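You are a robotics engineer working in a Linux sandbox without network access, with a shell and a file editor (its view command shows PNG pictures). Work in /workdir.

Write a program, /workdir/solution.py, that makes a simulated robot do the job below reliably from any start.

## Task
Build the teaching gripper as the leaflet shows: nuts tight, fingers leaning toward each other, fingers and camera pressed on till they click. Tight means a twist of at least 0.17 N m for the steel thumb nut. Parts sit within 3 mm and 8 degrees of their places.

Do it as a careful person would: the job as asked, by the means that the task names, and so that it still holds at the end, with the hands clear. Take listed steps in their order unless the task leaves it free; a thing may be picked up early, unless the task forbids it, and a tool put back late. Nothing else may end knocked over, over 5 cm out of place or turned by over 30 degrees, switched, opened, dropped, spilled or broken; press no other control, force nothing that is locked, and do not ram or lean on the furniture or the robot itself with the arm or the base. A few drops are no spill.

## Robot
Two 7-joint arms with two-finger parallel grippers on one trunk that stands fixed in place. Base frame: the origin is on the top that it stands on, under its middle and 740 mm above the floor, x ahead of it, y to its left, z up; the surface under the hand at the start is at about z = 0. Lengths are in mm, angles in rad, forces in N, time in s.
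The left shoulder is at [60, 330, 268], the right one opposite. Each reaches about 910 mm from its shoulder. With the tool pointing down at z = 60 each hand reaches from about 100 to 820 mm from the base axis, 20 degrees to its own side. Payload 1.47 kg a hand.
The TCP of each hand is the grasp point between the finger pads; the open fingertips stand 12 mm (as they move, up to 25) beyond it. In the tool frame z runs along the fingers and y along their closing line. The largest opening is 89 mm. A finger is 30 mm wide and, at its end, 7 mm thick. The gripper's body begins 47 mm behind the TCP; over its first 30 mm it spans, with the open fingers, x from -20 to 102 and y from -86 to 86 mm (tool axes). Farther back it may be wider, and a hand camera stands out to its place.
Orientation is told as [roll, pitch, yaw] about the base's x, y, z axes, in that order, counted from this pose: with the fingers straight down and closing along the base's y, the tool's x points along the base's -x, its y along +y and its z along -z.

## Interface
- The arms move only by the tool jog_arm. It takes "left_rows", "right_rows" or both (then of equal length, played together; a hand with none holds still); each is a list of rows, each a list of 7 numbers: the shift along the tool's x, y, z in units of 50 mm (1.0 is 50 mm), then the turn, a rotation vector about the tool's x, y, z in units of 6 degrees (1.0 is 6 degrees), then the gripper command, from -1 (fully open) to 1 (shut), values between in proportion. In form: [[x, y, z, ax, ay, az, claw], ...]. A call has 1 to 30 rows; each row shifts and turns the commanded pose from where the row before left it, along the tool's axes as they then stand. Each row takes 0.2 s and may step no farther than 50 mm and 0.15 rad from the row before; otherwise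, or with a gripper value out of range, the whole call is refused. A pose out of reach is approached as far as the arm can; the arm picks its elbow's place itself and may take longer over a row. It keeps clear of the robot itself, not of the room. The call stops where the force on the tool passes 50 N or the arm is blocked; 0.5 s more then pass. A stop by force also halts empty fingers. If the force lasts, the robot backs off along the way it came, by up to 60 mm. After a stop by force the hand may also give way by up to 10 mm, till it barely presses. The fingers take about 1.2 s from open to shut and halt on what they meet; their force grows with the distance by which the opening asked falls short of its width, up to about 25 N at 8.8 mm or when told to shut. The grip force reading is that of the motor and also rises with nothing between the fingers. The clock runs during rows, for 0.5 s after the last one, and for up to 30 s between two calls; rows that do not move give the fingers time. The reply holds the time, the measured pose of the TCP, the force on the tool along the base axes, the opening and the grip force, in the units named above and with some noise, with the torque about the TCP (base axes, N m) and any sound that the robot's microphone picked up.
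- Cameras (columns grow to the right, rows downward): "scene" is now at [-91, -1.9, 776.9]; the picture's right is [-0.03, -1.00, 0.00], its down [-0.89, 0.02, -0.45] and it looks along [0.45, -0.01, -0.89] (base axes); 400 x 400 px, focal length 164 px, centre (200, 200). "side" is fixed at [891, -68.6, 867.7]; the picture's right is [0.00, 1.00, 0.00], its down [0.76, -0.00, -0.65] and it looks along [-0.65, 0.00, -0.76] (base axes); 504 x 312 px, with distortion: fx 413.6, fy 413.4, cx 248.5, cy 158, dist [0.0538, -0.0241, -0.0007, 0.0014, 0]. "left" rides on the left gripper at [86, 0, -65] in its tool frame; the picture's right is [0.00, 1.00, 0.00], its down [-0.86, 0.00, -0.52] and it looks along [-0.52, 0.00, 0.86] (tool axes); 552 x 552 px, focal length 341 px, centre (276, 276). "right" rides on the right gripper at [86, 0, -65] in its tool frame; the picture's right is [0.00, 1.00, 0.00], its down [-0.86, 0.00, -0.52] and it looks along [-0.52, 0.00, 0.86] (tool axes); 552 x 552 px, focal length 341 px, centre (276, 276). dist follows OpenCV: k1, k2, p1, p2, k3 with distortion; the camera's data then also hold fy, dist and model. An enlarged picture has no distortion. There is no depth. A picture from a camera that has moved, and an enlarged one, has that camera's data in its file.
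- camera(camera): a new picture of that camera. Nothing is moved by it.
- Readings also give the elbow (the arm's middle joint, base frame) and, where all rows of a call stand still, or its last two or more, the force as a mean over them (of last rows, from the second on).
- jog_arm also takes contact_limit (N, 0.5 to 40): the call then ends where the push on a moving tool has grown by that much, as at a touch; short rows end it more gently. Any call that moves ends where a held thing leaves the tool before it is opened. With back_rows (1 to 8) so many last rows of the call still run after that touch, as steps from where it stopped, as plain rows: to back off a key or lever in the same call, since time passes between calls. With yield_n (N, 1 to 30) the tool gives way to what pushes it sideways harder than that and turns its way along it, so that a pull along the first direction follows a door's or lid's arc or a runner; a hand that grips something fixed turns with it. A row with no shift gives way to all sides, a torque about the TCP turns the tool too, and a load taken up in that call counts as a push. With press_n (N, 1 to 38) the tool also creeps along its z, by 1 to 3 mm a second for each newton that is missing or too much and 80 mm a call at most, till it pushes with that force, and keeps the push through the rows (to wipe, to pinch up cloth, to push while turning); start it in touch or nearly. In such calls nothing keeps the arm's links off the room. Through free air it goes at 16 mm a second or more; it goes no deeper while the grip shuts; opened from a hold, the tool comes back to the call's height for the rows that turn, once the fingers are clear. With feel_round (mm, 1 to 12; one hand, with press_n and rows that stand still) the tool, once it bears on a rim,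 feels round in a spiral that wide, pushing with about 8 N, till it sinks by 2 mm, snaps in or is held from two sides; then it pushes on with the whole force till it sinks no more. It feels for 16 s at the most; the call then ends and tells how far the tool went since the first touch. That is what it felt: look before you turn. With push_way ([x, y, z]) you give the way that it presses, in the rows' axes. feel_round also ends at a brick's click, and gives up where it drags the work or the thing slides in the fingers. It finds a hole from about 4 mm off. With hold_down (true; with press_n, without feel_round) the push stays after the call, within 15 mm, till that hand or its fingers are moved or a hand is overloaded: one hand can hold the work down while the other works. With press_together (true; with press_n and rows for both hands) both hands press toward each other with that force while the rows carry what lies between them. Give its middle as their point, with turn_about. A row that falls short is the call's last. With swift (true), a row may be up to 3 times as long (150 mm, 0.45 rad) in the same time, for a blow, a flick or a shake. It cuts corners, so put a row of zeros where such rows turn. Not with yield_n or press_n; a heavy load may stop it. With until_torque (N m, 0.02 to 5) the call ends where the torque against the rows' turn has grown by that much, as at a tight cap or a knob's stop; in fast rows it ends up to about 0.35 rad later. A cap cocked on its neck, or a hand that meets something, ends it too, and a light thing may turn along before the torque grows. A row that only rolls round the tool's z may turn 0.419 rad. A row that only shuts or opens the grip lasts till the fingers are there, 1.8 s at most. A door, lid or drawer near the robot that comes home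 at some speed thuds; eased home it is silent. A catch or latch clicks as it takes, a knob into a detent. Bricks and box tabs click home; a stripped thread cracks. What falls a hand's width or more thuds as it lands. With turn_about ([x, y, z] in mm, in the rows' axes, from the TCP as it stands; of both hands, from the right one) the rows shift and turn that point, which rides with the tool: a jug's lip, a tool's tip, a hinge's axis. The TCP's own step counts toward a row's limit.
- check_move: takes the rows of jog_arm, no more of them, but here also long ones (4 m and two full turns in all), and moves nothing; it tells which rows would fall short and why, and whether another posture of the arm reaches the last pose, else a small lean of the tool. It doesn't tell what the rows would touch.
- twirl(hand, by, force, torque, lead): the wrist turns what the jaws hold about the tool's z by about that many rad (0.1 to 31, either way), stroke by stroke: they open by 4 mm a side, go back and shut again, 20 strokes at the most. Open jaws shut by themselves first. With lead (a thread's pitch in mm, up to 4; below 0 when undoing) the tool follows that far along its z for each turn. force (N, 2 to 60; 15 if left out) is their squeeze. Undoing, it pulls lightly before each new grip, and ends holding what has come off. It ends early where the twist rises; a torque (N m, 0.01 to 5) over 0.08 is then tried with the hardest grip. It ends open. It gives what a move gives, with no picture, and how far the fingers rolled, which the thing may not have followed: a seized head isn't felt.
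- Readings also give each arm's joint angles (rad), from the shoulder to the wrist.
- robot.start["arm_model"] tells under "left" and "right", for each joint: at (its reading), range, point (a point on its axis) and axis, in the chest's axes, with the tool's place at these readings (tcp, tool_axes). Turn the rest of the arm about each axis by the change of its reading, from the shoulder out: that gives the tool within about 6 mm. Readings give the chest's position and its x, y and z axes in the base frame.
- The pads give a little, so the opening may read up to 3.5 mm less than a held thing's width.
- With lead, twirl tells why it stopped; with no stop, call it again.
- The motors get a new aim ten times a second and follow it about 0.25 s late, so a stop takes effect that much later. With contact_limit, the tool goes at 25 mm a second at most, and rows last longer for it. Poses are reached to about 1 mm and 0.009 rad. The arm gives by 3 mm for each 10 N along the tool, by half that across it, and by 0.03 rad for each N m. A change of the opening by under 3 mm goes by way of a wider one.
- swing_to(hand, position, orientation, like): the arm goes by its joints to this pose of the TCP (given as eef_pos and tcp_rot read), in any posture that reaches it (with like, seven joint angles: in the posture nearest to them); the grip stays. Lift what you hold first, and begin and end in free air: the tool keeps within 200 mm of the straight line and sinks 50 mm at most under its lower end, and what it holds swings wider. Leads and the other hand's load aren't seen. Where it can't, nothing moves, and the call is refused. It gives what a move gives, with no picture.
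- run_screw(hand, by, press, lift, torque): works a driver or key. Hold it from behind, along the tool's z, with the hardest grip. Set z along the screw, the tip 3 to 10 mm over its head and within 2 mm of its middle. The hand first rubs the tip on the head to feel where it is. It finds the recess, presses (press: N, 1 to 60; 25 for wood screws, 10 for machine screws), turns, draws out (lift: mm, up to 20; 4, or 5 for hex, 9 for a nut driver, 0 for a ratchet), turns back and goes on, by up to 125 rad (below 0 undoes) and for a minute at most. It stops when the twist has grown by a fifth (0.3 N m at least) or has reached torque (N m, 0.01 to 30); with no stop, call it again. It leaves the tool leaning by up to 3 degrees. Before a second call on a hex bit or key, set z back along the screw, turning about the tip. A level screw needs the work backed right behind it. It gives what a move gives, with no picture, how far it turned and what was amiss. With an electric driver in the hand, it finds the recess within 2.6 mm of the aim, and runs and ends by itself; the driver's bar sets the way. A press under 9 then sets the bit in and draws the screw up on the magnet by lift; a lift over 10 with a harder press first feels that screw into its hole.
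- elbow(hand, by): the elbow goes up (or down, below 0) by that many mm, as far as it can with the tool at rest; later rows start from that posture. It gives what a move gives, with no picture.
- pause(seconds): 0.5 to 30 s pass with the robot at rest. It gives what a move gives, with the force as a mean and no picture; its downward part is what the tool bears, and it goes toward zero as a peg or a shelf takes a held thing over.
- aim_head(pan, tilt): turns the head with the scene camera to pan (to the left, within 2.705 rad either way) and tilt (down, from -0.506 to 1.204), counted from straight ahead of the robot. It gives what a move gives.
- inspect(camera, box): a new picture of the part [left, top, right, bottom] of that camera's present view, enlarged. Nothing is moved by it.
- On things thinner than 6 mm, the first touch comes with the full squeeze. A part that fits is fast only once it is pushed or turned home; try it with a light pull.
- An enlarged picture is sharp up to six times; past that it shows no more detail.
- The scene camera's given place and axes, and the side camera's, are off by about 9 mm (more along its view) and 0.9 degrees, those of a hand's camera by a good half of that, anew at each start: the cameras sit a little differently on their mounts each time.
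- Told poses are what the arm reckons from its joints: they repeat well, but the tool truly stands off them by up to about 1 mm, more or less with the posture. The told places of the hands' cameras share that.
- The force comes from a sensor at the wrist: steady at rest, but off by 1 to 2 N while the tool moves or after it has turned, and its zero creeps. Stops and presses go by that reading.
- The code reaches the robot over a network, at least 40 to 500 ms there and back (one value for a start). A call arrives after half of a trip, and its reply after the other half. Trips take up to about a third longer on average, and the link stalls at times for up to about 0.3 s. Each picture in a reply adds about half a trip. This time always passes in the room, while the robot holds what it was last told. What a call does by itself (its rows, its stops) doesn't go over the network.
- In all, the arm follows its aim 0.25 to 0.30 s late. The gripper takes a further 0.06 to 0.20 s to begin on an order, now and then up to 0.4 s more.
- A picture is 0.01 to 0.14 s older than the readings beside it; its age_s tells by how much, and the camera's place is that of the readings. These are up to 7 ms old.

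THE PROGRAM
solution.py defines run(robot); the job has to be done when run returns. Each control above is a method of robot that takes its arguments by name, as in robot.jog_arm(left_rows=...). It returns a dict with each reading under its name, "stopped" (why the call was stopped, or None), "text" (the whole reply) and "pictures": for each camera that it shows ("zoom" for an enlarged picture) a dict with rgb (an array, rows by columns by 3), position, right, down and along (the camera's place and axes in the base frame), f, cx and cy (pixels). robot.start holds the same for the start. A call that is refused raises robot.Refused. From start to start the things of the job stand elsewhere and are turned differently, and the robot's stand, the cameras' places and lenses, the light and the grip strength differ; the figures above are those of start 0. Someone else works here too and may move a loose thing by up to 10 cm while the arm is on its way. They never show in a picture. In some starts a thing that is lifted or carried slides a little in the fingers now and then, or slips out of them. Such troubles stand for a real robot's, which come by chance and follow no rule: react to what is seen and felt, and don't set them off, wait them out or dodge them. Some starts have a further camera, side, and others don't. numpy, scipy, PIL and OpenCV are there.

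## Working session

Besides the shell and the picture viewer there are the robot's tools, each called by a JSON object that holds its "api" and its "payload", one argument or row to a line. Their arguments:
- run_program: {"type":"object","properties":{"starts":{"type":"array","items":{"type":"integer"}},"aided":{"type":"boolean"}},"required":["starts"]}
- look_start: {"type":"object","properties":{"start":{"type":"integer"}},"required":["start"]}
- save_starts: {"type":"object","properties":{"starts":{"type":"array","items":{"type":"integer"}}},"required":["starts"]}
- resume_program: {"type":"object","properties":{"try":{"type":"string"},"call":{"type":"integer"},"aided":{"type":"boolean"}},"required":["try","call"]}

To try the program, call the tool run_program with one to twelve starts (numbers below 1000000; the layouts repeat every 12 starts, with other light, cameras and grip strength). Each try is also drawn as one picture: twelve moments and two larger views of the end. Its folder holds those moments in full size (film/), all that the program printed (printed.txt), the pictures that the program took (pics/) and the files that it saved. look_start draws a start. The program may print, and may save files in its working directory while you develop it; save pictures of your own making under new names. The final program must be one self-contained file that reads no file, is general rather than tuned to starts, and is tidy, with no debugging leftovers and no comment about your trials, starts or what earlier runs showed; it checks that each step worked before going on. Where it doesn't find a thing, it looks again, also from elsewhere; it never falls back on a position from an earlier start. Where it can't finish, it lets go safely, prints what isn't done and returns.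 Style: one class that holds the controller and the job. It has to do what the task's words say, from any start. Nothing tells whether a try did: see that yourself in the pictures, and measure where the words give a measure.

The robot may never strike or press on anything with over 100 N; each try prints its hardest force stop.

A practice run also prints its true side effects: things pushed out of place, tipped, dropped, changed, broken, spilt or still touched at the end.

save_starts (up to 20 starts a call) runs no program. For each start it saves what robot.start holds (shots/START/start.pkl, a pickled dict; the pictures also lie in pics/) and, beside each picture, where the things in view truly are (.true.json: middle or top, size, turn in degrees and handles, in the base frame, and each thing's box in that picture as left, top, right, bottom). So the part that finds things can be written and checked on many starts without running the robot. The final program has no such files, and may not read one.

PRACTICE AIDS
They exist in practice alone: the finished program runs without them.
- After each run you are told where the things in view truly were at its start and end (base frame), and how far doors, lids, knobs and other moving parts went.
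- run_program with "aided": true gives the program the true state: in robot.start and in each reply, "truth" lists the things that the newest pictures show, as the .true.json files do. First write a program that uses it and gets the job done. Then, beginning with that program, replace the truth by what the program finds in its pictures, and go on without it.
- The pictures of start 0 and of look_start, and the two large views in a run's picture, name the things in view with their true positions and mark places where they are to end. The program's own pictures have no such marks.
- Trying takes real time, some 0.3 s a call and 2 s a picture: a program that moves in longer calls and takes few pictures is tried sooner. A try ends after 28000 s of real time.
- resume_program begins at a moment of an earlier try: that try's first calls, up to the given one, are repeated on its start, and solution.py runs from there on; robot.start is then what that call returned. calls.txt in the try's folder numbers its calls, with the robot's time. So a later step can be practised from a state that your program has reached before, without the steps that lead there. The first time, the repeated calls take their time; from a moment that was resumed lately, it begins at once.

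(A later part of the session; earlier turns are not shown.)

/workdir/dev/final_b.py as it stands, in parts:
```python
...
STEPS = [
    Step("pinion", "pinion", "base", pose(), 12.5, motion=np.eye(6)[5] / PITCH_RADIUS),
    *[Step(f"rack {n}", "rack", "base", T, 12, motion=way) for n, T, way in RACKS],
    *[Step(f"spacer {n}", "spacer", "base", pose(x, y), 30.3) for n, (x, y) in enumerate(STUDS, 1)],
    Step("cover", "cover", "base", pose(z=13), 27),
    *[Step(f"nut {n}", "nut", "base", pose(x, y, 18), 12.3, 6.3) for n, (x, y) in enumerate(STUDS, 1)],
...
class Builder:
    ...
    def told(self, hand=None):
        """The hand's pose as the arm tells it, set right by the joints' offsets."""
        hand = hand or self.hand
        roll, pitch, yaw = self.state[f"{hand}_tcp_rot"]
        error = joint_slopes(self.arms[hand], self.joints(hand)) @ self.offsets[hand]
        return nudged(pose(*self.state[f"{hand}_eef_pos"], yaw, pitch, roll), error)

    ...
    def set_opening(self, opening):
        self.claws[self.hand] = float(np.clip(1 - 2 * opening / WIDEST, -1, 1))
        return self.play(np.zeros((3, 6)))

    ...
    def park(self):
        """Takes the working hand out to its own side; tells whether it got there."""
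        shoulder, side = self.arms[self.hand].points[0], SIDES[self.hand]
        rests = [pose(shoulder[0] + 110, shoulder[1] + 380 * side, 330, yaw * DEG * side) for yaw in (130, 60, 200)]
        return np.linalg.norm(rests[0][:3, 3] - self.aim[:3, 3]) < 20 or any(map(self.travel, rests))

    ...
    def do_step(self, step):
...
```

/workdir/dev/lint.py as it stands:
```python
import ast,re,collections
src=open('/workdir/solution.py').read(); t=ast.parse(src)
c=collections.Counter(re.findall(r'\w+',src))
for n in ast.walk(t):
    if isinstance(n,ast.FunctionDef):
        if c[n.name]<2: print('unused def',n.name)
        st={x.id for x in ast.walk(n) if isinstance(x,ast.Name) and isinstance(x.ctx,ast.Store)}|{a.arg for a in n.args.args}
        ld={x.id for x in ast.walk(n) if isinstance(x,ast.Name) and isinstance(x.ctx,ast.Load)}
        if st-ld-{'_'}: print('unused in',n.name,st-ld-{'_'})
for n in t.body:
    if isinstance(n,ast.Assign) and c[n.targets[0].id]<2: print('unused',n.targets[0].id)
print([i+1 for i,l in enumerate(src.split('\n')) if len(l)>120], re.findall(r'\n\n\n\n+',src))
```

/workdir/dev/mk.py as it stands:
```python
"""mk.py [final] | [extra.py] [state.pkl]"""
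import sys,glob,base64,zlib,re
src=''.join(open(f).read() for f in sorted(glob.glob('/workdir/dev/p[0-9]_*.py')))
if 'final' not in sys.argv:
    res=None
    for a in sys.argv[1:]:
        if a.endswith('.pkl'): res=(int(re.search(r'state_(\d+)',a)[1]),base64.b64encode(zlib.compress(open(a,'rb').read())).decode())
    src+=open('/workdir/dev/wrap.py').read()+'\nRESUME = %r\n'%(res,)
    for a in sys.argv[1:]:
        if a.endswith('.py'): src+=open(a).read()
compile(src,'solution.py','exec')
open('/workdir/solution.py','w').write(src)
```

```bash
cd /workdir/dev; cat > x_105.py <<'E'
def MAIN(b):
    b.aim = b.told()
    b.set_opening(30)
    ok = b.do_step(STEPS[2])
    b.park()
    return ok
E
python mk.py x_105.py ../runs/027_start105/state_0124.pkl
```

```text
(no output)
```

{"api": "resume_program", "payload": {
  "try": "026_start105",
  "call": 133,
  "aided": true
}}

```text
start 105: the program ran to its end; ended at 572 s after 104 calls; force stops 0; side effects: none; picture: runs/028_start105/film.png
truly, at the start (base frame, mm): brass pinion middle [160.0, 59.0, 6.0], turned -84.0 degrees; toothed rack middle [151.0, 246.0, 20.0], turned -82.0 degrees; toothed rack middle [340.0, 260.0, 20.0], turned -115.0 degrees; spacer middle [117.0, -92.0, 7.0], turned -126.0 degrees; spacer middle [185.0, -147.0, 7.0], turned -92.0 degrees; spacer middle [163.0, -43.0, 7.0], turned -101.0 degrees; spacer middle [386.0, -174.0, 7.0], turned -129.0 degrees; slotted cover middle [525.0, -286.0, 19.0], turned -85.0 degrees; rubber tip middle [262.0, 34.0, 12.0], turned -121.0 degrees; rubber tip middle [227.0, 105.0, 12.0], turned -132.0 degrees; steel thumb nut middle [204.0, -296.0, 8.0], turned -95.0 degrees; steel thumb nut middle [191.0, -343.0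, 8.0], turned -107.0 degrees; steel thumb nut middle [398.0, -273.0, 8.0], turned -73.0 degrees; steel thumb nut middle [402.0, -355.0, 8.0], turned -126.0 degrees; gripper finger middle [387.0, 174.0, 34.0], turned -47.0 degrees; gripper finger middle [425.0, 265.0, 34.0], turned -106.0 degrees
truly, at the end (base frame, mm): brass pinion middle [330.0, 0.0, 51.0], turned -39.0 degrees; toothed rack middle [343.0, 14.0, 65.0], turned 90.0 degrees; toothed rack middle [317.0, -14.0, 65.0], turned -90.0 degrees; spacer middle [117.0, -92.0, 7.0], turned -126.0 degrees; spacer middle [185.0, -147.0, 7.0], turned -92.0 degrees; spacer middle [163.0, -43.0, 7.0], turned -101.0 degrees; spacer middle [386.0, -174.0, 7.0], turned -129.0 degrees; slotted cover middle [525.0, -286.0, 19.0], turned -85.0 degrees; rubber tip middle [262.0, 34.0, 12.0], turned -121.0 degrees; rubber tip middle [227.0, 105.0, 12.0], turned -132.0 degrees; steel thumb nut middle [204.0, -296.0, 8.0], turned -95.0 degrees; steel thumb nut middle [191.0, -343.0, 8.0], turned -107.0 degrees; steel thumb nut middle [398.0, -273.0, 8.0], turned -73.0 degrees; steel thumb nut middle [402.0, -355.0, 8.0], turned -126.0 degrees; gripper finger middle [387.0, 174.0, 34.0], turned -47.0 degrees; gripper finger middle [425.0, 265.0, 34.0], turned -106.0 degrees
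undone: True
built 3 t 571.7 calls 228 cpu 69
```

```bash
cd /workdir/dev; grep -v "truth\|check_move" ../runs/028_start105/log.txt | cut -c1-175 | head -120
```

```text
#125 jog_arm left_rows=3 t334 [184.0, 232.6, 197.7] [ -0.2  -7.9 158.1] F[-0.2, 0.16, -0.15] M[-0.01, -0.08, -0.01] op 30.0 gf 0.0 
>do_step rack 2
  >bring rack 2 0
    >fetch rack 2 0
      >plan (rack, [170.9 214.2 0.0 0.0 0.0 8.0]) rack 2 {left,right}
      <plan (Plan(4.3 left g[-0.0 -8.0 39.8 0.0 -22.0 90.0] w16 pick[172.0 206.3 39.9 0.0 -22.0 98.0] place[330.2 57.5 84.8 0.0 -22.0 -89.9]), True) cpu 3
      >face (rack, [170.9 214.2 0.0 0.0 0.0 8.0]) 252.34 [172.0 206.3 39.9 0.0 -22.0 98.0]
        >travel [186.9 234.3 197.5 0.0 -8.0 158.0]
          #127 jog_arm left_rows=11 t340 [186.3, 233.8, 197.2] [  0.2  -7.8 158. ] F[-0.01, -0.08, -0.42] M[0.03, -0.01, -0.01] op 30.0 gf 0.0 
      <face True 
      #128 camera camera=left 
      >review view (rack, [170.9 214.2 0.0 0.0 0.0 8.0])
      >search rack [152.96 248.38  20.05]
        >look_about rack [152.96 248.38  20.05]
          >face (spacer, [153.0 248.4 20.0 0.0 0.0 0.0]) 290 unlike=()
            >travel [200.2 220.7 237.1 0.0 -8.0 150.0]
              #130 jog_arm left_rows=13 t347 [200.5, 220.6, 236.1] [  0.4  -7.9 150.3] F[-0.2, 0.19, 0.0] M[0.02, -0.01, -0.02] op 30.0 gf 0.0 
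          <face True 
          #131 camera camera=left 
          >review view
          #132 inspect camera=left box=[61, 0, 489, 428] 
          >face (spacer, [153.0 248.4 20.0 0.0 0.0 0.0]) 290 unlike=(view)
            >travel [202.0 332.5 221.1 0.0 -20.0 -120.0]
              #134 jog_arm left_rows=23 t355 [201.9, 331.9, 220.3] [  -0.3  -20.  -119.9] F[-0.13, 0.32, -0.29] M[-0.04, 0.03, 0.0] op 30.0 gf 0.1 
          <face True 
          #135 camera camera=left 
          >review view
          #136 inspect camera=left box=[63, 0, 492, 429] 
          >face (spacer, [153.0 248.4 20.0 0.0 0.0 0.0]) 290 unlike=(view, view)
            >travel [152.6 151.0 221.1 0.0 -20.0 90.0]
              #138 jog_arm left_rows=28 t364 [152.2, 150.4, 221.1] [ -0.3 -19.9  90.1] F[-0.34, 0.22, -0.52] M[0.02, -0.05, -0.01] op 30.0 gf 0.0 
          <face True 
          #139 camera camera=left 
          >review view
        <look_about True cpu 6
      <search True cpu 6
      LOOSE [('spacer', 387, -175), ('nut', 203, -296), ('spacer', 184, -148), ('nut', 397, -272), ('nut', 401, -355), ('finger', 425, 266), ('finger', 387, 175), ('cover', 52
    <fetch None cpu 13
  <bring False cpu 13
  >bring rack 2 0
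    >fetch rack 2 0
      >plan (rack, [139.9 256.1 0.0 -0.0 -0.0 0.1]) rack 2 {left,right}
      <plan (Plan(7.0 left g[-0.0 -10.7 38.5 0.0 -30.0 90.0] w16 pick[140.0 245.4 38.5 -0.0 -30.0 90.1] place[330.2 60.2 83.5 0.0 -30.0 -89.9]), True) 
      >face (rack, [139.9 256.1 0.0 -0.0 -0.0 0.1]) 252.34 [140.0 245.4 38.5 -0.0 -30.0 90.1]
        >travel [163.1 229.3 186.0 0.0 -20.0 120.1]
          #141 jog_arm left_rows=15 t372 [162.5, 229.3, 185.2] [  0.1 -19.7 119.7] F[-0.1, 0.08, -0.4] M[0.04, -0.02, -0.02] op 30.0 gf 0.1 
      <face True 
      #142 camera camera=left 
      >review view (rack, [139.9 256.1 0.0 -0.0 -0.0 0.1])
      >plan (rack, [139.8 263.4 0.1 0.0 0.0 0.3]) rack 2 (left)
      <plan (Plan(8.7 left g[5.5 -0.0 37.7 0.0 -15.0 180.0] w16 pick[145.3 263.4 37.8 -0.0 -15.0 -179.7] place[324.7 49.5 82.6 0.0 -15.0 0.1]), True) 
      >pick (rack, [139.8 263.4 0.1 0.0 0.0 0.3]) Plan(8.7 left g[5.5 -0.0 37.7 0.0 -15.0 180.0] w16 pick[145.3 263.4 37.8 -0.0 -15.0 -179.7] place[324.7 49.5 82.6 0.0 -15.0 0
        #143 jog_arm left_rows=3 t377 [162.6, 229.3, 185.2] [  0.1 -19.7 119.7] F[0.04, 0.07, -0.29] M[0.01, 0.0, 0.0] op 25.8 gf 0.1 
        >travel [159.6 263.5 90.9 -0.0 -15.0 -179.7] [145.3 263.4 37.8 -0.0 -15.0 -179.7]
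          #144 SHORT of {'left_rows': 29} left hand would fall short: row 29 (row 29: joint 2, 4 at its end (1 is at the shoulder); short by 6.0 mm and 0.0 rad; another postur
          #149 SHORT of {'left_rows': 29} left hand would fall short: row 29 (row 29: joint 2, 4 at its end (1 is at the shoulder); short by 6.0 mm and 0.0 rad; another postur
          #152 jog_arm left_rows=9 t382 [163.0, 229.9, 339.3] [  0.1 -19.7 119.7] F[-0.2, 0.2, -0.4] M[-0.01, -0.01, -0.01] op 25.8 gf 0.0 
          #153 swing_to like=[-1.37, -1.08, 1.47, 2.99, -2.01, -1.21, 2.05] t383 [159.2, 263.9, 339.9] [  -0.1  -15.2 -179.4] F[0.0, 0.5, -0.1] M[-0.06, -0.01, 0.02] op 25.8 g
          #154 SHORT of {'left_rows': 3} left hand would fall short: row 3 (row 3: joint 2, 4 at its end (1 is at the shoulder); short by 5.0 mm and 0.0 rad; another posture o
        <travel False 
      <pick False 
    <fetch None cpu 8
  <bring False cpu 8
  >bring rack 2 0
    >fetch rack 2 0
      >plan (rack, [139.8 263.4 0.1 0.0 0.0 0.3]) rack 2 {left,right}
      <plan (Plan(8.7 left g[-0.0 -13.3 38.6 0.0 -15.0 90.0] w16 pick[139.9 250.1 38.7 0.0 -15.0 90.3] place[330.2 62.8 83.5 0.0 -15.0 -89.9]), True) 
      >face (rack, [139.8 263.4 0.1 0.0 0.0 0.3]) 252.34 [139.9 250.1 38.7 0.0 -15.0 90.3]
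        >travel [199.4 299.7 186.1 0.0 -20.0 -179.7]
          #156 jog_arm left_rows=19 t391 [200.0, 297.9, 185.1] [  0.1 -19.9 180. ] F[0.04, -0.04, -0.18] M[0.03, 0.0, -0.01] op 25.8 gf 0.0 
          #157 elbow by=21.871826916633495 t392 [200.1, 297.8, 185.2] [  0.1 -19.9 180. ] F[-0.1, 0.4, 0.0] M[-0.05, -0.02, 0.02] op 25.8 gf 0.0 
      <face True 
      #158 camera camera=left 
      >review view (rack, [139.8 263.4 0.1 0.0 0.0 0.3])
      >plan (rack, [139.9 262.9 0.0 0.0 0.0 0.3]) rack 2 (left)
      <plan (Plan(8.5 left g[-0.0 -13.3 38.6 0.0 -15.0 90.0] w16 pick[140.0 249.6 38.6 0.0 -15.0 90.3] place[330.2 62.8 83.5 0.0 -15.0 -89.9]), True) 
      >pick (rack, [139.9 262.9 0.0 0.0 0.0 0.3]) Plan(8.5 left g[-0.0 -13.3 38.6 0.0 -15.0 90.0] w16 pick[140.0 249.6 38.6 0.0 -15.0 90.3] place[330.2 62.8 83.5 0.0 -15.0 -89
        >travel [140.1 235.4 91.7 0.0 -15.0 90.3] [140.0 249.6 38.6 0.0 -15.0 90.3]
          #160 jog_arm left_rows=30 t404 [432.4, 196.7, 540.0] [-90.4  45.4  93. ] F[0.3, 0.3, -0.4] M[0.01, -0.05, -0.05] op 25.8 gf 0.0 
          #161 jog_arm left_rows=30 t410 [139.4, 235.2, 178.1] [ -0.1 -14.7  90.4] F[-0.5, 0.1, -0.2] M[0.01, -0.07, -0.02] op 25.8 gf 0.0 
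          #162 jog_arm left_rows=5 t412 [140.1, 234.5, 92.0] [ -0.1 -14.6  90.4] F[-0.1, 0.0, -0.2] M[0.01, -0.01, 0.0] op 25.8 gf 0.1 
        #163 inspect camera=left box=[160, 191, 446, 477] 
        FIT1 pick rack Fit([140.1 262.8 0.2 0.0 0.0 0.3] sc 0.56 seen 0.69 n 876) moved [ 0.2  -0.07  0.14] [0.01 0.02 0.04]
        FIT2 pick rack Fit([140.1 263.3 1.0 0.2 0.0 0.3] sc 0.73 seen 0.80 n 490) moved [ 0.01 -0.13  0.19] [ 0.06 -0.02  0.01]
        #164 jog_arm left_rows=2 t416 [139.0, 239.0, 76.9] [  0.3 -14.9  89.9] F[-0.3, 0.3, -0.4] M[-0.03, -0.05, -0.01] op 25.8 gf 0.1 
        #165 jog_arm left_rows=9 contact_limit=8 t418 [139.2, 249.3, 38.8] [  0.2 -15.   89.9] F[0.0, -0.3, 0.2] M[0.03, 0.01, -0.01] op 25.8 gf 0.0 
        #166 jog_arm left_rows=3 t420 [139.2, 249.3, 38.8] [  0.2 -15.   90.2] F[-0.01, -0.22, 0.06] M[0.04, 0.02, -0.01] op 16.0 gf 28.0 
        #167 jog_arm left_rows=21 contact_limit=15 t425 [156.9, 202.9, 98.3] [  0.  -14.9  90.1] F[1.8, -1.2, -0.7] M[-0.14, -0.09, -0.11] op 16.7 gf 28.2 
        >still_holds
          #168 jog_arm left_rows=2 t426 [156.9, 203.0, 98.2] [  0.  -14.9  90.1] F[1.86, -1.31, -0.47] M[-0.15, -0.07, -0.09] op 16.7 gf 27.6 
      <pick True cpu 4
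    <fetch Plan(8.5 left g[-0.0 -13.3 38.6 0.0 -15.0 90.0] w16 pick[140.0 249.6 38.6 0.0 -15.0 90.3] place[330.2 62.8 83.5 0.0 -15.0 -89.9]) cpu 11
    >place rack 2 Plan(8.5 left g[-0.0 -13.3 38.6 0.0 -15.0 90.0] w16 pick[140.0 249.6 38.6 0.0 -15.0 90.3] place[330.2 62.8 83.5 0.0 -15.0 -89.9])
      >travel [330.2 62.8 129.5 0.0 -15.0 -89.9] [330.2 62.8 83.5 0.0 -15.0 -89.9]
        #170 jog_arm left_rows=30 t435 [226.5, 73.0, 422.3] [   2.5   -9.6 -132.7] F[-0.5, 0.5, -0.5] M[-0.06, -0.07, 0.02] op 16.3 gf 28.0 
        #171 jog_arm left_rows=18 t440 [328.5, 63.5, 128.0] [ -0.7 -15.  -89.9] F[0.1, 0.2, 0.2] M[-0.01, 0.03, 0.0] op 16.3 gf 28.2 
      POSTURE [ 1.58 -0.38 -0.92  2.67 -0.17  0.56  2.38] [ 0.77 -0.24 -0.06  2.66  0.34  0.59  2.  ]
      >still_holds
        #172 jog_arm left_rows=2 t441 [328.7, 63.4, 128.2] [ -0.7 -15.  -89.9] F[0.0, 0.24, -0.16] M[-0.05, 0.0, 0.0] op 16.3 gf 27.4 
      >measure_seat rack 2
        #173 inspect camera=left box=[108, 77, 452, 421] 
        FIT3 sight pinion Fit([331.2 0.1 45.1 -0.0 0.0 -1.3] sc 0.56 seen 0.24 n 106) moved [0.88 0.6  0.12] [-0.01  0.01 -1.37]
        FIT4 measure_seat base Fit([331.1 0.2 45.1 -0.0 -0.0 0.1] sc 0.75 seen 0.57 n 647) moved [0.81 0.62 0.22] [-0.01 -0.01 -0.01]
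      <measure_seat [331.0 49.7 45.1 0.0 0.0 -179.9] 
      >measure_held
        #174 inspect camera=left box=[148, 228, 472, 552] 
        FIT5 held_fit rack Fit([-1.9 -0.3 -35.0 -38.3 -1.7 -88.6] sc 0.75 seen 0.93 n 363) moved [-15.12  -0.32   2.9 ] [-2.1  38.09  0.83]
      >still_holds
        #175 jog_arm left_rows=2 t444 [328.7, 63.4, 128.2] [ -0.7 -15.  -89.9] F[0.02, 0.25, -0.11] M[-0.02, -0.01, 0.01] op 16.3 gf 27.7 
      >put_back
        >set_down [346.4 415.6 59.7 -38.3 -2.2 -178.7]
          >travel [347.0 413.8 134.7 -0.6 -14.8 -90.0] [347.0 413.8 94.7 -0.6 -14.8 -90.0]
            #177 jog_arm left_rows=30 t452 [344.9, 414.1, 187.8] [ -0.6 -14.9 -89.7] F[0.1, 0.3, -0.2] M[-0.04, 0.02, 0.0] op 16.3 gf 28.1 
            #178 jog_arm left_rows=6 t454 [344.9, 413.8, 134.1] [ -0.5 -14.9 -89.7] F[-0.2, 0.0, -0.2] M[0.02, -0.03, 0.02] op 16.3 gf 28.1 
            #179 elbow by=115.64009813920416 t455 [344.8, 414.2, 133.7] [ -0.5 -14.9 -89.6] F[-0.2, 0.0, -0.1] M[0.02, -0.04, 0.02] op 16.3 gf 27.6 
          >still_holds
            #180 jog_arm left_rows=2 t456 [344.9, 414.2, 134.0] [ -0.5 -14.9 -89.6] F[-0.23, 0.13, -0.13] M[-0.01, -0.01, 0.01] op 16.3 gf 28.0 
          >measure_held
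            #181 inspect camera=left box=[157, 206, 460, 509] 
            FIT6 held_fit rack Fit([-1.9 -0.5 -34.7 -38.2 -1.7 -88.3] sc 0.74 seen 0.91 n 340) moved [-0.01 -0.19  0.34] [-0.04 -0.14  0.3 ]
```

```bash
cd /workdir/dev; python mk.py final; python lint.py; cp ../solution.py final_c.py
```

```text
unused def run
unused def __init__
[] []
```

{"api": "run_program", "payload": {
  "starts": [112,113,114,115,116,117,118,119,120,121,122,123]
}}

```text
start 112: the program ran to its end; ended at 2122 s after 711 calls; force stops 0; side effects: none; picture: runs/029_start112/film.png
truly, at the start (base frame, mm): brass pinion middle [223.0, 102.0, 6.0], turned -57.0 degrees; toothed rack middle [221.0, 266.0, 20.0], turned -87.0 degrees; toothed rack middle [295.0, 281.0, 20.0], turned -78.0 degrees; spacer middle [161.0, -172.0, 7.0], turned -108.0 degrees; spacer middle [85.0, -94.0, 7.0], turned -92.0 degrees; spacer middle [390.0, -38.0, 7.0], turned -91.0 degrees; spacer middle [269.0, -262.0, 7.0], turned -82.0 degrees; slotted cover middle [437.0, -306.0, 19.0], turned -98.0 degrees; rubber tip middle [167.0, -3.0, 12.0], turned -56.0 degrees; rubber tip middle [259.0, -66.0, 12.0], turned -110.0 degrees; steel thumb nut middle [199.0, -287.0, 8.0], turned -74.0 degrees; steel thumb nut middle [140.0, -239.0, 8.0], turned -92.0 degrees; steel thumb nut middle [349.0, -256.0, 8.0], turned -76.0 degrees; steel thumb nut middle [349.0, -316.0, 8.0], turned -85.0 degrees; gripper finger middle [435.0, 66.0, 34.0], turned -77.0 degrees; gripper finger middle [434.0, 201.0, 34.0], turned -119.0 degrees
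truly, at the end (base frame, mm): brass pinion middle [330.0, 0.0, 51.0], turned -165.0 degrees; toothed rack middle [343.0, 14.0, 65.0], turned 90.0 degrees; toothed rack middle [317.0, -14.0, 65.0], turned -90.0 degrees; spacer middle [357.0, 93.0, 51.0], turned -77.0 degrees; spacer middle [303.0, -93.0, 51.0], turned -50.0 degrees; spacer middle [303.0, 93.0, 51.0], turned 79.0 degrees; spacer middle [356.0, -93.0, 51.0], turned 148.0 degrees; slotted cover middle [330.0, 0.0, 60.0], turned -90.0 degrees; rubber tip middle [330.0, -37.0, 133.0], turned 91.0 degrees; rubber tip middle [331.0, 37.0, 133.0], turned 91.0 degrees; steel thumb nut middle [303.0, -93.0, 71.0], turned -79.0 degrees; steel thumb nut middle [357.0, 93.0, 71.0], turned -170.0 degrees; steel thumb nut middle [303.0, 93.0, 71.0], turned -73.0 degrees; steel thumb nut middle [357.0, -93.0, 71.0], turned -87.0 degrees; gripper finger middle [330.0, -46.0, 105.0], turned -90.0 degrees; gripper finger middle [330.0, 46.0, 105.0], turned 90.0 degrees
The gripper is built.

start 113: the program ran to its end; ended at 2050 s after 634 calls; force stops 0; side effects: none; picture: runs/029_start113/film.png
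truly, at the start (base frame, mm): brass pinion middle [238.0, 195.0, 6.0], turned -123.0 degrees; toothed rack middle [143.0, 227.0, 20.0], turned -113.0 degrees; toothed rack middle [256.0, 290.0, 20.0], turned -123.0 degrees; spacer middle [237.0, -149.0, 7.0], turned -117.0 degrees; spacer middle [322.0, -229.0, 7.0], turned -81.0 degrees; spacer middle [276.0, -165.0, 7.0], turned -73.0 degrees; spacer middle [258.0, -231.0, 7.0], turned -61.0 degrees; slotted cover middle [407.0, -277.0, 19.0], turned -98.0 degrees; rubber tip middle [164.0, 24.0, 12.0], turned -66.0 degrees; rubber tip middle [215.0, 6.0, 12.0], turned -113.0 degrees; steel thumb nut middle [194.0, -374.0, 8.0], turned -108.0 degrees; steel thumb nut middle [265.0, -278.0, 8.0], turned -72.0 degrees; steel thumb nut middle [294.0, -381.0, 8.0], turned -64.0 degrees; gripper finger middle [351.0, 258.0, 34.0], turned -62.0 degrees; gripper finger middle [494.0, 220.0, 34.0], turned -114.0 degrees; wrist camera middle [351.0, 159.0, 15.0], turned -12.0 degrees
truly, at the end (base frame, mm): brass pinion middle [330.0, 0.0, 51.0], turned -115.0 degrees; toothed rack middle [317.0, -14.0, 65.0], turned -90.0 degrees; toothed rack middle [343.0, 14.0, 65.0], turned 90.0 degrees; spacer middle [304.0, 93.0, 51.0], turned -76.0 degrees; spacer middle [357.0, -93.0, 51.0], turned -123.0 degrees; spacer middle [357.0, 93.0, 51.0], turned 144.0 degrees; spacer middle [303.0, -92.0, 51.0], turned -176.0 degrees; slotted cover middle [331.0, -1.0, 60.0], turned -90.0 degrees; rubber tip middle [330.0, 37.0, 133.0], turned -91.0 degrees; rubber tip middle [331.0, -38.0, 133.0], turned 90.0 degrees; steel thumb nut middle [357.0, 93.0, 71.0], turned -61.0 degrees; steel thumb nut middle [303.0, 93.0, 71.0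], turned -45.0 degrees; gripper finger middle [330.0, 46.0, 105.0], turned 90.0 degrees; gripper finger middle [330.0, -46.0, 105.0], turned -90.0 degrees; wrist camera middle [402.0, 0.0, 60.0], turned -90.0 degrees
The gripper is built.

start 114: the program ran to its end; ended at 2007 s after 730 calls; force stops 0; side effects: none; picture: runs/029_start114/film.png
truly, at the start (base frame, mm): brass pinion middle [166.0, 142.0, 6.0], turned -101.0 degrees; toothed rack middle [168.0, 297.0, 20.0], turned -75.0 degrees; toothed rack middle [289.0, 293.0, 20.0], turned -77.0 degrees; spacer middle [126.0, -85.0, 7.0], turned -61.0 degrees; spacer middle [224.0, -178.0, 7.0], turned -115.0 degrees; spacer middle [286.0, -114.0, 7.0], turned -77.0 degrees; spacer middle [264.0, -187.0, 7.0], turned -86.0 degrees; slotted cover middle [406.0, -328.0, 19.0], turned -83.0 degrees; rubber tip middle [228.0, -58.0, 12.0], turned -82.0 degrees; rubber tip middle [217.0, 82.0, 12.0], turned -106.0 degrees; steel thumb nut middle [124.0, -159.0, 8.0], turned -96.0 degrees; steel thumb nut middle [140.0, -211.0, 8.0], turned -118.0 degrees; steel thumb nut middle [326.0, -166.0, 8.0], turned -118.0 degrees; steel thumb nut middle [284.0, -316.0, 8.0], turned -71.0 degrees; gripper finger middle [444.0, 175.0, 34.0], turned -115.0 degrees; gripper finger middle [501.0, 266.0, 34.0], turned -59.0 degrees
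truly, at the end (base frame, mm): brass pinion middle [330.0, 0.0, 51.0], turned -66.0 degrees; toothed rack middle [343.0, 14.0, 65.0], turned 90.0 degrees; toothed rack middle [317.0, -14.0, 65.0], turned -90.0 degrees; spacer middle [304.0, 93.0, 52.0], turned -36.0 degrees; spacer middle [358.0, -93.0, 51.0], turned -97.0 degrees; spacer middle [357.0, 93.0, 52.0], turned 146.0 degrees; spacer middle [303.0, -93.0, 51.0], turned -22.0 degrees; slotted cover middle [330.0, 0.0, 60.0], turned 90.0 degrees; rubber tip middle [228.0, -58.0, 12.0], turned -82.0 degrees; rubber tip middle [217.0, 82.0, 12.0], turned -106.0 degrees; steel thumb nut middle [153.0, -36.0, 12.0], turned -65.0 degrees; steel thumb nut middle [303.0, -93.0, 71.0], turned -55.0 degrees; steel thumb nut middle [328.0, -225.0, 8.0], turned -119.0 degrees; steel thumb nut middle [357.0, -93.0, 71.0], turned -85.0 degrees; gripper finger middle [444.0, 175.0, 34.0], turned -115.0 degrees; gripper finger middle [501.0, 266.0, 34.0], turned -59.0 degrees
Not done: nut 3, nut 4, finger 1, finger 2, tip 1, tip 2, camera

start 115: the program ran to its end; ended at 1935 s after 578 calls; force stops 0; side effects: none; picture: runs/029_start115/film.png
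truly, at the start (base frame, mm): brass pinion middle [241.0, 160.0, 6.0], turned -89.0 degrees; toothed rack middle [157.0, 198.0, 20.0], turned -82.0 degrees; toothed rack middle [340.0, 264.0, 20.0], turned -103.0 degrees; spacer middle [130.0, -119.0, 7.0], turned -86.0 degrees; spacer middle [334.0, -241.0, 7.0], turned -101.0 degrees; spacer middle [283.0, -149.0, 7.0], turned -84.0 degrees; spacer middle [195.0, -148.0, 7.0], turned -98.0 degrees; slotted cover middle [413.0, -252.0, 19.0], turned -93.0 degrees; rubber tip middle [225.0, -56.0, 12.0], turned -93.0 degrees; rubber tip middle [261.0, 11.0, 12.0], turned -94.0 degrees; steel thumb nut middle [141.0, -192.0, 8.0], turned -82.0 degrees; steel thumb nut middle [149.0, -348.0, 8.0], turned -75.0 degrees; steel thumb nut middle [270.0, -282.0, 8.0], turned -105.0 degrees; steel thumb nut middle [193.0, -280.0, 8.0], turned -54.0 degrees; gripper finger middle [465.0, 61.0, 34.0], turned -111.0 degrees; gripper finger middle [450.0, 198.0, 34.0], turned -79.0 degrees
truly, at the end (base frame, mm): brass pinion middle [330.0, 0.0, 51.0], turned -64.0 degrees; toothed rack middle [317.0, -14.0, 65.0], turned -90.0 degrees; toothed rack middle [342.0, 14.0, 65.0], turned 90.0 degrees; spacer middle [357.0, -93.0, 52.0], turned -36.0 degrees; spacer middle [315.0, -179.0, 7.0], turned 41.0 degrees; spacer middle [358.0, 93.0, 52.0], turned 157.0 degrees; spacer middle [304.0, -93.0, 52.0], turned 112.0 degrees; slotted cover middle [413.0, -252.0, 19.0], turned -93.0 degrees; rubber tip middle [225.0, -56.0, 12.0], turned -93.0 degrees; rubber tip middle [261.0, 11.0, 12.0], turned -94.0 degrees; steel thumb nut middle [141.0, -192.0, 8.0], turned -82.0 degrees; steel thumb nut middle [149.0, -348.0,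 8.0], turned -75.0 degrees; steel thumb nut middle [270.0, -282.0, 8.0], turned -105.0 degrees; steel thumb nut middle [193.0, -280.0, 8.0], turned -54.0 degrees; gripper finger middle [465.0, 61.0, 34.0], turned -111.0 degrees; gripper finger middle [450.0, 198.0, 34.0], turned -79.0 degrees
Not done: spacer 4, cover, nut 1, nut 2, nut 3, nut 4, finger 1, finger 2, tip 1, tip 2, camera

start 116: the program ran to its end; ended at 1963 s after 570 calls; force stops 0; side effects: none; picture: runs/029_start116/film.png
truly, at the start (base frame, mm): brass pinion middle [295.0, 75.0, 6.0], turned -114.0 degrees; toothed rack middle [100.0, 175.0, 20.0], turned -115.0 degrees; toothed rack middle [279.0, 206.0, 20.0], turned -107.0 degrees; spacer middle [164.0, -202.0, 7.0], turned -69.0 degrees; spacer middle [280.0, -234.0, 7.0], turned -98.0 degrees; spacer middle [109.0, -126.0, 7.0], turned -117.0 degrees; spacer middle [159.0, -266.0, 7.0], turned -62.0 degrees; slotted cover middle [439.0, -342.0, 19.0], turned -108.0 degrees; rubber tip middle [214.0, -95.0, 12.0], turned -68.0 degrees; rubber tip middle [202.0, 73.0, 12.0], turned -78.0 degrees; steel thumb nut middle [328.0, -259.0, 8.0], turned -60.0 degrees; steel thumb nut middle [326.0, -435.0, 8.0], turned -115.0 degrees; steel thumb nut middle [222.0, -339.0, 8.0], turned -74.0 degrees; steel thumb nut middle [265.0, -285.0, 8.0], turned -111.0 degrees; gripper finger middle [383.0, 150.0, 34.0], turned -109.0 degrees; gripper finger middle [342.0, 267.0, 34.0], turned -92.0 degrees
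truly, at the end (base frame, mm): brass pinion middle [280.0, -50.0, 51.0], turned 142.0 degrees; toothed rack middle [293.0, -37.0, 65.0], turned 90.0 degrees; toothed rack middle [267.0, -64.0, 65.0], turned -90.0 degrees; spacer middle [253.0, 43.0, 51.0], turned -141.0 degrees; spacer middle [307.0, 43.0, 51.0], turned -21.0 degrees; spacer middle [253.0, -144.0, 51.0], turned -112.0 degrees; spacer middle [307.0, -143.0, 51.0], turned -113.0 degrees; slotted cover middle [280.0, -50.0, 60.0], turned -90.0 degrees; rubber tip middle [281.0, -14.0, 133.0], turned -90.0 degrees; rubber tip middle [280.0, -88.0, 133.0], turned -90.0 degrees; steel thumb nut middle [253.0, 43.0, 71.0], turned 2.0 degrees; steel thumb nut middle [253.0, -143.0, 71.0], turned -91.0 degrees; steel thumb nut middle [307.0, 43.0, 71.0], turned -52.0 degrees; steel thumb nut middle [307.0, -143.0, 71.0], turned -134.0 degrees; gripper finger middle [280.0, -96.0, 105.0], turned -90.0 degrees; gripper finger middle [280.0, -5.0, 105.0], turned 90.0 degrees
The gripper is built.

start 117: the program ran to its end; ended at 2902 s after 944 calls; force stops 0; side effects: none; picture: runs/029_start117/film.png
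truly, at the start (base frame, mm): brass pinion middle [160.0, 59.0, 6.0], turned -84.0 degrees; toothed rack middle [151.0, 246.0, 20.0], turned -82.0 degrees; toothed rack middle [340.0, 260.0, 20.0], turned -115.0 degrees; spacer middle [117.0, -92.0, 7.0], turned -126.0 degrees; spacer middle [185.0, -147.0, 7.0], turned -92.0 degrees; spacer middle [163.0, -43.0, 7.0], turned -101.0 degrees; spacer middle [386.0, -174.0, 7.0], turned -129.0 degrees; slotted cover middle [525.0, -286.0, 19.0], turned -85.0 degrees; rubber tip middle [262.0, 34.0, 12.0], turned -121.0 degrees; rubber tip middle [227.0, 105.0, 12.0], turned -132.0 degrees; steel thumb nut middle [204.0, -296.0, 8.0], turned -95.0 degrees; steel thumb nut middle [191.0, -343.0, 8.0], turned -107.0 degrees; steel thumb nut middle [398.0, -273.0, 8.0], turned -73.0 degrees; steel thumb nut middle [402.0, -355.0, 8.0], turned -126.0 degrees; gripper finger middle [387.0, 174.0, 34.0], turned -47.0 degrees; gripper finger middle [425.0, 265.0, 34.0], turned -106.0 degrees
truly, at the end (base frame, mm): brass pinion middle [330.0, 0.0, 51.0], turned -38.0 degrees; toothed rack middle [343.0, 14.0, 65.0], turned 90.0 degrees; toothed rack middle [317.0, -14.0, 65.0], turned -90.0 degrees; spacer middle [303.0, -93.0, 51.0], turned -102.0 degrees; spacer middle [303.0, 93.0, 51.0], turned -57.0 degrees; spacer middle [357.0, -93.0, 51.0], turned -81.0 degrees; spacer middle [357.0, 93.0, 51.0], turned 129.0 degrees; slotted cover middle [330.0, 0.0, 60.0], turned -90.0 degrees; rubber tip middle [330.0, 36.0, 133.0], turned 90.0 degrees; rubber tip middle [331.0, -37.0, 133.0], turned 90.0 degrees; steel thumb nut middle [303.0, 93.0, 71.0], turned -84.0 degrees; steel thumb nut middle [357.0, 93.0, 71.0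], turned -139.0 degrees; steel thumb nut middle [303.0, -93.0, 71.0], turned -97.0 degrees; steel thumb nut middle [357.0, -93.0, 71.0], turned -150.0 degrees; gripper finger middle [330.0, -46.0, 105.0], turned -90.0 degrees; gripper finger middle [330.0, 46.0, 105.0], turned 90.0 degrees
Not done: tip 2, camera

start 118: the program ran to its end; ended at 2005 s after 626 calls; force stops 0; side effects: none; picture: runs/029_start118/film.png
truly, at the start (base frame, mm): brass pinion middle [161.0, 143.0, 6.0], turned -114.0 degrees; toothed rack middle [237.0, 332.0, 20.0], turned -51.0 degrees; toothed rack middle [350.0, 280.0, 20.0], turned -128.0 degrees; spacer middle [219.0, -189.0, 7.0], turned -78.0 degrees; spacer middle [352.0, -116.0, 7.0], turned -86.0 degrees; spacer middle [392.0, -80.0, 7.0], turned -80.0 degrees; spacer middle [255.0, -227.0, 7.0], turned -82.0 degrees; slotted cover middle [439.0, -302.0, 19.0], turned -97.0 degrees; rubber tip middle [219.0, -79.0, 12.0], turned -57.0 degrees; rubber tip middle [282.0, -130.0, 12.0], turned -70.0 degrees; steel thumb nut middle [322.0, -209.0, 8.0], turned -105.0 degrees; steel thumb nut middle [160.0, -353.0, 8.0], turned -125.0 degrees; steel thumb nut middle [233.0, -304.0, 8.0], turned -73.0 degrees; steel thumb nut middle [316.0, -273.0, 8.0], turned -86.0 degrees; gripper finger middle [429.0, 203.0, 34.0], turned -78.0 degrees; gripper finger middle [342.0, 148.0, 34.0], turned -90.0 degrees
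truly, at the end (base frame, mm): brass pinion middle [330.0, 0.0, 51.0], turned -89.0 degrees; toothed rack middle [343.0, 14.0, 65.0], turned 90.0 degrees; toothed rack middle [317.0, -14.0, 65.0], turned -90.0 degrees; spacer middle [303.0, -93.0, 51.0], turned 165.0 degrees; spacer middle [304.0, 93.0, 51.0], turned 71.0 degrees; spacer middle [357.0, 93.0, 51.0], turned -7.0 degrees; spacer middle [357.0, -92.0, 51.0], turned -144.0 degrees; slotted cover middle [330.0, 0.0, 60.0], turned -90.0 degrees; rubber tip middle [330.0, -37.0, 133.0], turned 90.0 degrees; rubber tip middle [331.0, 37.0, 133.0], turned -90.0 degrees; steel thumb nut middle [357.0, 93.0, 71.0], turned -72.0 degrees; steel thumb nut middle [303.0, 93.0, 71.0], turned -131.0 degrees; steel thumb nut middle [357.0, -93.0, 71.0], turned -139.0 degrees; steel thumb nut middle [303.0, -93.0, 71.0], turned -62.0 degrees; gripper finger middle [330.0, 46.0, 105.0], turned 90.0 degrees; gripper finger middle [330.0, -46.0, 105.0], turned -90.0 degrees
The gripper is built.

start 119: the program ran to its end; ended at 2252 s after 608 calls; force stops 0; side effects: none; picture: runs/029_start119/film.png
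truly, at the start (base frame, mm): brass pinion middle [224.0, 180.0, 6.0], turned -74.0 degrees; toothed rack middle [162.0, 278.0, 20.0], turned -79.0 degrees; toothed rack middle [359.0, 324.0, 20.0], turned -70.0 degrees; spacer middle [177.0, -144.0, 7.0], turned -107.0 degrees; spacer middle [274.0, -127.0, 7.0], turned -107.0 degrees; spacer middle [196.0, -47.0, 7.0], turned -118.0 degrees; spacer middle [381.0, -231.0, 7.0], turned -85.0 degrees; slotted cover middle [539.0, -239.0, 19.0], turned -60.0 degrees; rubber tip middle [310.0, 120.0, 12.0], turned -72.0 degrees; rubber tip middle [235.0, 31.0, 12.0], turned -96.0 degrees; steel thumb nut middle [377.0, -158.0, 8.0], turned -79.0 degrees; steel thumb nut middle [180.0, -333.0, 8.0], turned -101.0 degrees; steel thumb nut middle [323.0, -259.0, 8.0], turned -84.0 degrees; steel thumb nut middle [318.0, -386.0, 8.0], turned -98.0 degrees; gripper finger middle [429.0, 141.0, 34.0], turned -66.0 degrees; gripper finger middle [426.0, 198.0, 34.0], turned -81.0 degrees
truly, at the end (base frame, mm): brass pinion middle [330.0, 0.0, 51.0], turned -166.0 degrees; toothed rack middle [343.0, 14.0, 65.0], turned 90.0 degrees; toothed rack middle [317.0, -14.0, 65.0], turned -90.0 degrees; spacer middle [302.0, -93.0, 51.0], turned 110.0 degrees; spacer middle [303.0, 93.0, 51.0], turned -13.0 degrees; spacer middle [357.0, 93.0, 51.0], turned -131.0 degrees; spacer middle [356.0, -93.0, 51.0], turned -99.0 degrees; slotted cover middle [330.0, 0.0, 60.0], turned 90.0 degrees; rubber tip middle [330.0, 37.0, 133.0], turned 90.0 degrees; rubber tip middle [331.0, -37.0, 133.0], turned 90.0 degrees; steel thumb nut middle [303.0, 93.0, 71.0], turned -103.0 degrees; steel thumb nut middle [357.0, -93.0, 71.0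], turned -107.0 degrees; steel thumb nut middle [357.0, 93.0, 71.0], turned -45.0 degrees; steel thumb nut middle [303.0, -93.0, 71.0], turned -80.0 degrees; gripper finger middle [330.0, -46.0, 105.0], turned -90.0 degrees; gripper finger middle [330.0, 46.0, 105.0], turned 90.0 degrees
The gripper is built.

start 120: the program ran to its end; ended at 2024 s after 593 calls; force stops 0; side effects: none; picture: runs/029_start120/film.png
truly, at the start (base frame, mm): brass pinion middle [236.0, 118.0, 6.0], turned -108.0 degrees; toothed rack middle [250.0, 276.0, 20.0], turned -101.0 degrees; toothed rack middle [337.0, 283.0, 20.0], turned -75.0 degrees; spacer middle [219.0, -90.0, 7.0], turned -117.0 degrees; spacer middle [120.0, -188.0, 7.0], turned -117.0 degrees; spacer middle [397.0, -123.0, 7.0], turned -89.0 degrees; spacer middle [207.0, -229.0, 7.0], turned -99.0 degrees; slotted cover middle [469.0, -313.0, 19.0], turned -93.0 degrees; rubber tip middle [263.0, 14.0, 12.0], turned -63.0 degrees; rubber tip middle [210.0, 5.0, 12.0], turned -77.0 degrees; steel thumb nut middle [187.0, -294.0, 8.0], turned -122.0 degrees; steel thumb nut middle [194.0, -372.0, 8.0], turned -90.0 degrees; steel thumb nut middle [318.0, -266.0, 8.0], turned -79.0 degrees; steel thumb nut middle [275.0, -332.0, 8.0], turned -117.0 degrees; gripper finger middle [370.0, 154.0, 34.0], turned -64.0 degrees; gripper finger middle [415.0, 276.0, 34.0], turned -88.0 degrees
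truly, at the end (base frame, mm): brass pinion middle [330.0, 0.0, 51.0], turned -88.0 degrees; toothed rack middle [317.0, -15.0, 65.0], turned -90.0 degrees; toothed rack middle [343.0, 14.0, 65.0], turned 90.0 degrees; spacer middle [303.0, -93.0, 51.0], turned -60.0 degrees; spacer middle [357.0, 94.0, 51.0], turned 99.0 degrees; spacer middle [303.0, 93.0, 51.0], turned 35.0 degrees; spacer middle [358.0, -93.0, 51.0], turned -141.0 degrees; slotted cover middle [330.0, 0.0, 60.0], turned -90.0 degrees; rubber tip middle [331.0, 37.0, 133.0], turned -90.0 degrees; rubber tip middle [331.0, -37.0, 133.0], turned 91.0 degrees; steel thumb nut middle [303.0, -93.0, 71.0], turned -125.0 degrees; steel thumb nut middle [357.0, -93.0, 71.0], turned -67.0 degrees; steel thumb nut middle [357.0, 93.0, 71.0], turned -49.0 degrees; steel thumb nut middle [303.0, 93.0, 71.0], turned -89.0 degrees; gripper finger middle [330.0, 46.0, 105.0], turned 90.0 degrees; gripper finger middle [330.0, -47.0, 105.0], turned -90.0 degrees
The gripper is built.

start 121: the program ran to its end; ended at 1996 s after 605 calls; force stops 0; side effects: none; picture: runs/029_start121/film.png
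truly, at the start (base frame, mm): brass pinion middle [279.0, 158.0, 6.0], turned -103.0 degrees; toothed rack middle [206.0, 316.0, 20.0], turned -83.0 degrees; toothed rack middle [275.0, 247.0, 20.0], turned -89.0 degrees; spacer middle [100.0, -42.0, 7.0], turned -95.0 degrees; spacer middle [219.0, -187.0, 7.0], turned -77.0 degrees; spacer middle [174.0, -150.0, 7.0], turned -122.0 degrees; spacer middle [294.0, -217.0, 7.0], turned -109.0 degrees; slotted cover middle [421.0, -212.0, 19.0], turned -83.0 degrees; rubber tip middle [186.0, -77.0, 12.0], turned -74.0 degrees; rubber tip middle [241.0, -61.0, 12.0], turned -66.0 degrees; steel thumb nut middle [333.0, -174.0, 8.0], turned -126.0 degrees; steel thumb nut middle [180.0, -257.0, 8.0], turned -58.0 degrees; steel thumb nut middle [275.0, -284.0, 8.0], turned -76.0 degrees; steel thumb nut middle [195.0, -359.0, 8.0], turned -105.0 degrees; gripper finger middle [459.0, 124.0, 34.0], turned -96.0 degrees; gripper finger middle [389.0, 289.0, 34.0], turned -108.0 degrees
truly, at the end (base frame, mm): brass pinion middle [330.0, 0.0, 51.0], turned -65.0 degrees; toothed rack middle [343.0, 13.0, 65.0], turned 90.0 degrees; toothed rack middle [317.0, -14.0, 65.0], turned -90.0 degrees; spacer middle [357.0, -93.0, 51.0], turned 128.0 degrees; spacer middle [304.0, -93.0, 51.0], turned 159.0 degrees; spacer middle [303.0, 92.0, 51.0], turned -46.0 degrees; spacer middle [357.0, 93.0, 51.0], turned 131.0 degrees; slotted cover middle [330.0, -1.0, 60.0], turned -90.0 degrees; rubber tip middle [331.0, -38.0, 133.0], turned -90.0 degrees; rubber tip middle [330.0, 36.0, 133.0], turned 90.0 degrees; steel thumb nut middle [303.0, 93.0, 71.0], turned -169.0 degrees; steel thumb nut middle [303.0, -93.0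, 71.0], turned -49.0 degrees; steel thumb nut middle [357.0, 93.0, 71.0], turned -51.0 degrees; steel thumb nut middle [357.0, -93.0, 71.0], turned -59.0 degrees; gripper finger middle [330.0, -46.0, 105.0], turned -91.0 degrees; gripper finger middle [330.0, 46.0, 105.0], turned 90.0 degrees
The gripper is built.

start 122: the program ran to its end; ended at 1910 s after 591 calls; force stops 0; side effects: none; picture: runs/029_start122/film.png
truly, at the start (base frame, mm): brass pinion middle [277.0, 185.0, 6.0], turned -110.0 degrees; toothed rack middle [256.0, 327.0, 20.0], turned -74.0 degrees; toothed rack middle [365.0, 291.0, 20.0], turned -83.0 degrees; spacer middle [118.0, -107.0, 7.0], turned -72.0 degrees; spacer middle [271.0, -131.0, 7.0], turned -114.0 degrees; spacer middle [235.0, -181.0, 7.0], turned -74.0 degrees; spacer middle [215.0, -146.0, 7.0], turned -103.0 degrees; slotted cover middle [508.0, -280.0, 19.0], turned -111.0 degrees; rubber tip middle [230.0, 96.0, 12.0], turned -71.0 degrees; rubber tip middle [203.0, 13.0, 12.0], turned -67.0 degrees; steel thumb nut middle [213.0, -317.0, 8.0], turned -121.0 degrees; steel thumb nut middle [252.0, -395.0, 8.0], turned -68.0 degrees; steel thumb nut middle [361.0, -277.0, 8.0], turned -100.0 degrees; steel thumb nut middle [334.0, -339.0, 8.0], turned -77.0 degrees; gripper finger middle [313.0, 117.0, 34.0], turned -86.0 degrees; gripper finger middle [426.0, 275.0, 34.0], turned -116.0 degrees
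truly, at the end (base frame, mm): brass pinion middle [330.0, 0.0, 51.0], turned -116.0 degrees; toothed rack middle [317.0, -13.0, 65.0], turned -90.0 degrees; toothed rack middle [344.0, 14.0, 65.0], turned 90.0 degrees; spacer middle [357.0, -94.0, 51.0], turned -38.0 degrees; spacer middle [303.0, 92.0, 51.0], turned -22.0 degrees; spacer middle [303.0, -92.0, 51.0], turned 179.0 degrees; spacer middle [357.0, 92.0, 51.0], turned -119.0 degrees; slotted cover middle [330.0, -1.0, 60.0], turned -90.0 degrees; rubber tip middle [330.0, -36.0, 133.0], turned -90.0 degrees; rubber tip middle [331.0, 38.0, 133.0], turned 90.0 degrees; steel thumb nut middle [303.0, -93.0, 71.0], turned -111.0 degrees; steel thumb nut middle [357.0, 93.0, 71.0], turned -20.0 degrees; steel thumb nut middle [357.0, -93.0, 71.0], turned -105.0 degrees; steel thumb nut middle [303.0, 93.0, 71.0], turned -48.0 degrees; gripper finger middle [331.0, 46.0, 105.0], turned 90.0 degrees; gripper finger middle [330.0, -46.0, 105.0], turned -90.0 degrees
The gripper is built.

start 123: the program ran to its end; ended at 2596 s after 818 calls; force stops 0; side effects: none; picture: runs/029_start123/film.png
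truly, at the start (base frame, mm): brass pinion middle [354.0, 125.0, 6.0], turned -106.0 degrees; toothed rack middle [222.0, 185.0, 20.0], turned -64.0 degrees; toothed rack middle [365.0, 263.0, 20.0], turned -86.0 degrees; spacer middle [316.0, -244.0, 7.0], turned -57.0 degrees; spacer middle [176.0, -126.0, 7.0], turned -105.0 degrees; spacer middle [157.0, -48.0, 7.0], turned -117.0 degrees; spacer middle [308.0, -167.0, 7.0], turned -63.0 degrees; slotted cover middle [453.0, -287.0, 19.0], turned -76.0 degrees; rubber tip middle [265.0, 54.0, 12.0], turned -77.0 degrees; rubber tip middle [247.0, 95.0, 12.0], turned -125.0 degrees; steel thumb nut middle [181.0, -293.0, 8.0], turned -63.0 degrees; steel thumb nut middle [237.0, -267.0, 8.0], turned -62.0 degrees; steel thumb nut middle [277.0, -326.0, 8.0], turned -88.0 degrees; steel thumb nut middle [258.0, -384.0, 8.0], turned -79.0 degrees; gripper finger middle [497.0, 182.0, 34.0], turned -90.0 degrees; gripper finger middle [498.0, 283.0, 34.0], turned -103.0 degrees
truly, at the end (base frame, mm): toothed rack middle [317.0, -14.0, 65.0], turned -89.0 degrees; toothed rack middle [343.0, 13.0, 65.0], turned 90.0 degrees; spacer middle [358.0, -93.0, 51.0], turned -134.0 degrees; spacer middle [302.0, -93.0, 51.0], turned 73.0 degrees; spacer middle [357.0, 92.0, 51.0], turned -114.0 degrees; spacer middle [303.0, 93.0, 51.0], turned 9.0 degrees; slotted cover middle [330.0, 0.0, 60.0], turned 90.0 degrees; rubber tip middle [330.0, 36.0, 133.0], turned -90.0 degrees; rubber tip middle [331.0, -37.0, 133.0], turned 91.0 degrees; steel thumb nut middle [357.0, -93.0, 71.0], turned -83.0 degrees; steel thumb nut middle [357.0, 93.0, 71.0], turned -82.0 degrees; steel thumb nut middle [303.0, 93.0, 71.0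], turned -1.0 degrees; steel thumb nut middle [303.0, -93.0, 71.0], turned -66.0 degrees; gripper finger middle [330.0, 45.0, 105.0], turned 90.0 degrees; gripper finger middle [330.0, -46.0, 105.0], turned -89.0 degrees; wrist camera middle [402.0, 0.0, 60.0], turned 91.0 degrees
The gripper is built.
```

```bash
cd /workdir; cat > dev/seq.py <<'E'
import glob,os,sys
from PIL import Image,ImageDraw
def pics(run):
    fs=sorted(glob.glob(f'/workdir/runs/{run}/pics/*.png'),key=lambda f:int(os.path.basename(f).split('_')[0]))
    fs=[f for f in fs if not os.path.basename(f).startswith('000')]
    calls=[l.split() for l in open(f'/workdir/runs/{run}/calls.txt')]
    return list(zip([int(c[0]) for c in calls if c[3] in('camera','inspect')],fs))
if __name__=='__main__':
    run,a,b=sys.argv[1],int(sys.argv[2]),int(sys.argv[3]); N=int(sys.argv[4]) if len(sys.argv)>4 else 9
    sel=[(c,f) for c,f in pics(run) if a<=c<=b]
    W=1440//N
    sheet=Image.new('RGB',(W*N,W*((len(sel)+N-1)//N)))
    for i,(c,f) in enumerate(sel):
        im=Image.open(f).convert('RGB').resize((W,W),Image.LANCZOS); ImageDraw.Draw(im).text((2,2),f'{c} '+os.path.basename(f)[:-4],fill='cyan'); sheet.paste(im,(W*(i%N),W*(i//N)))
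    sheet.save('/workdir/pics/a.png'); print(len(sel))
E
python dev/seq.py 029_start115 215 440 10
```

```text
45
```

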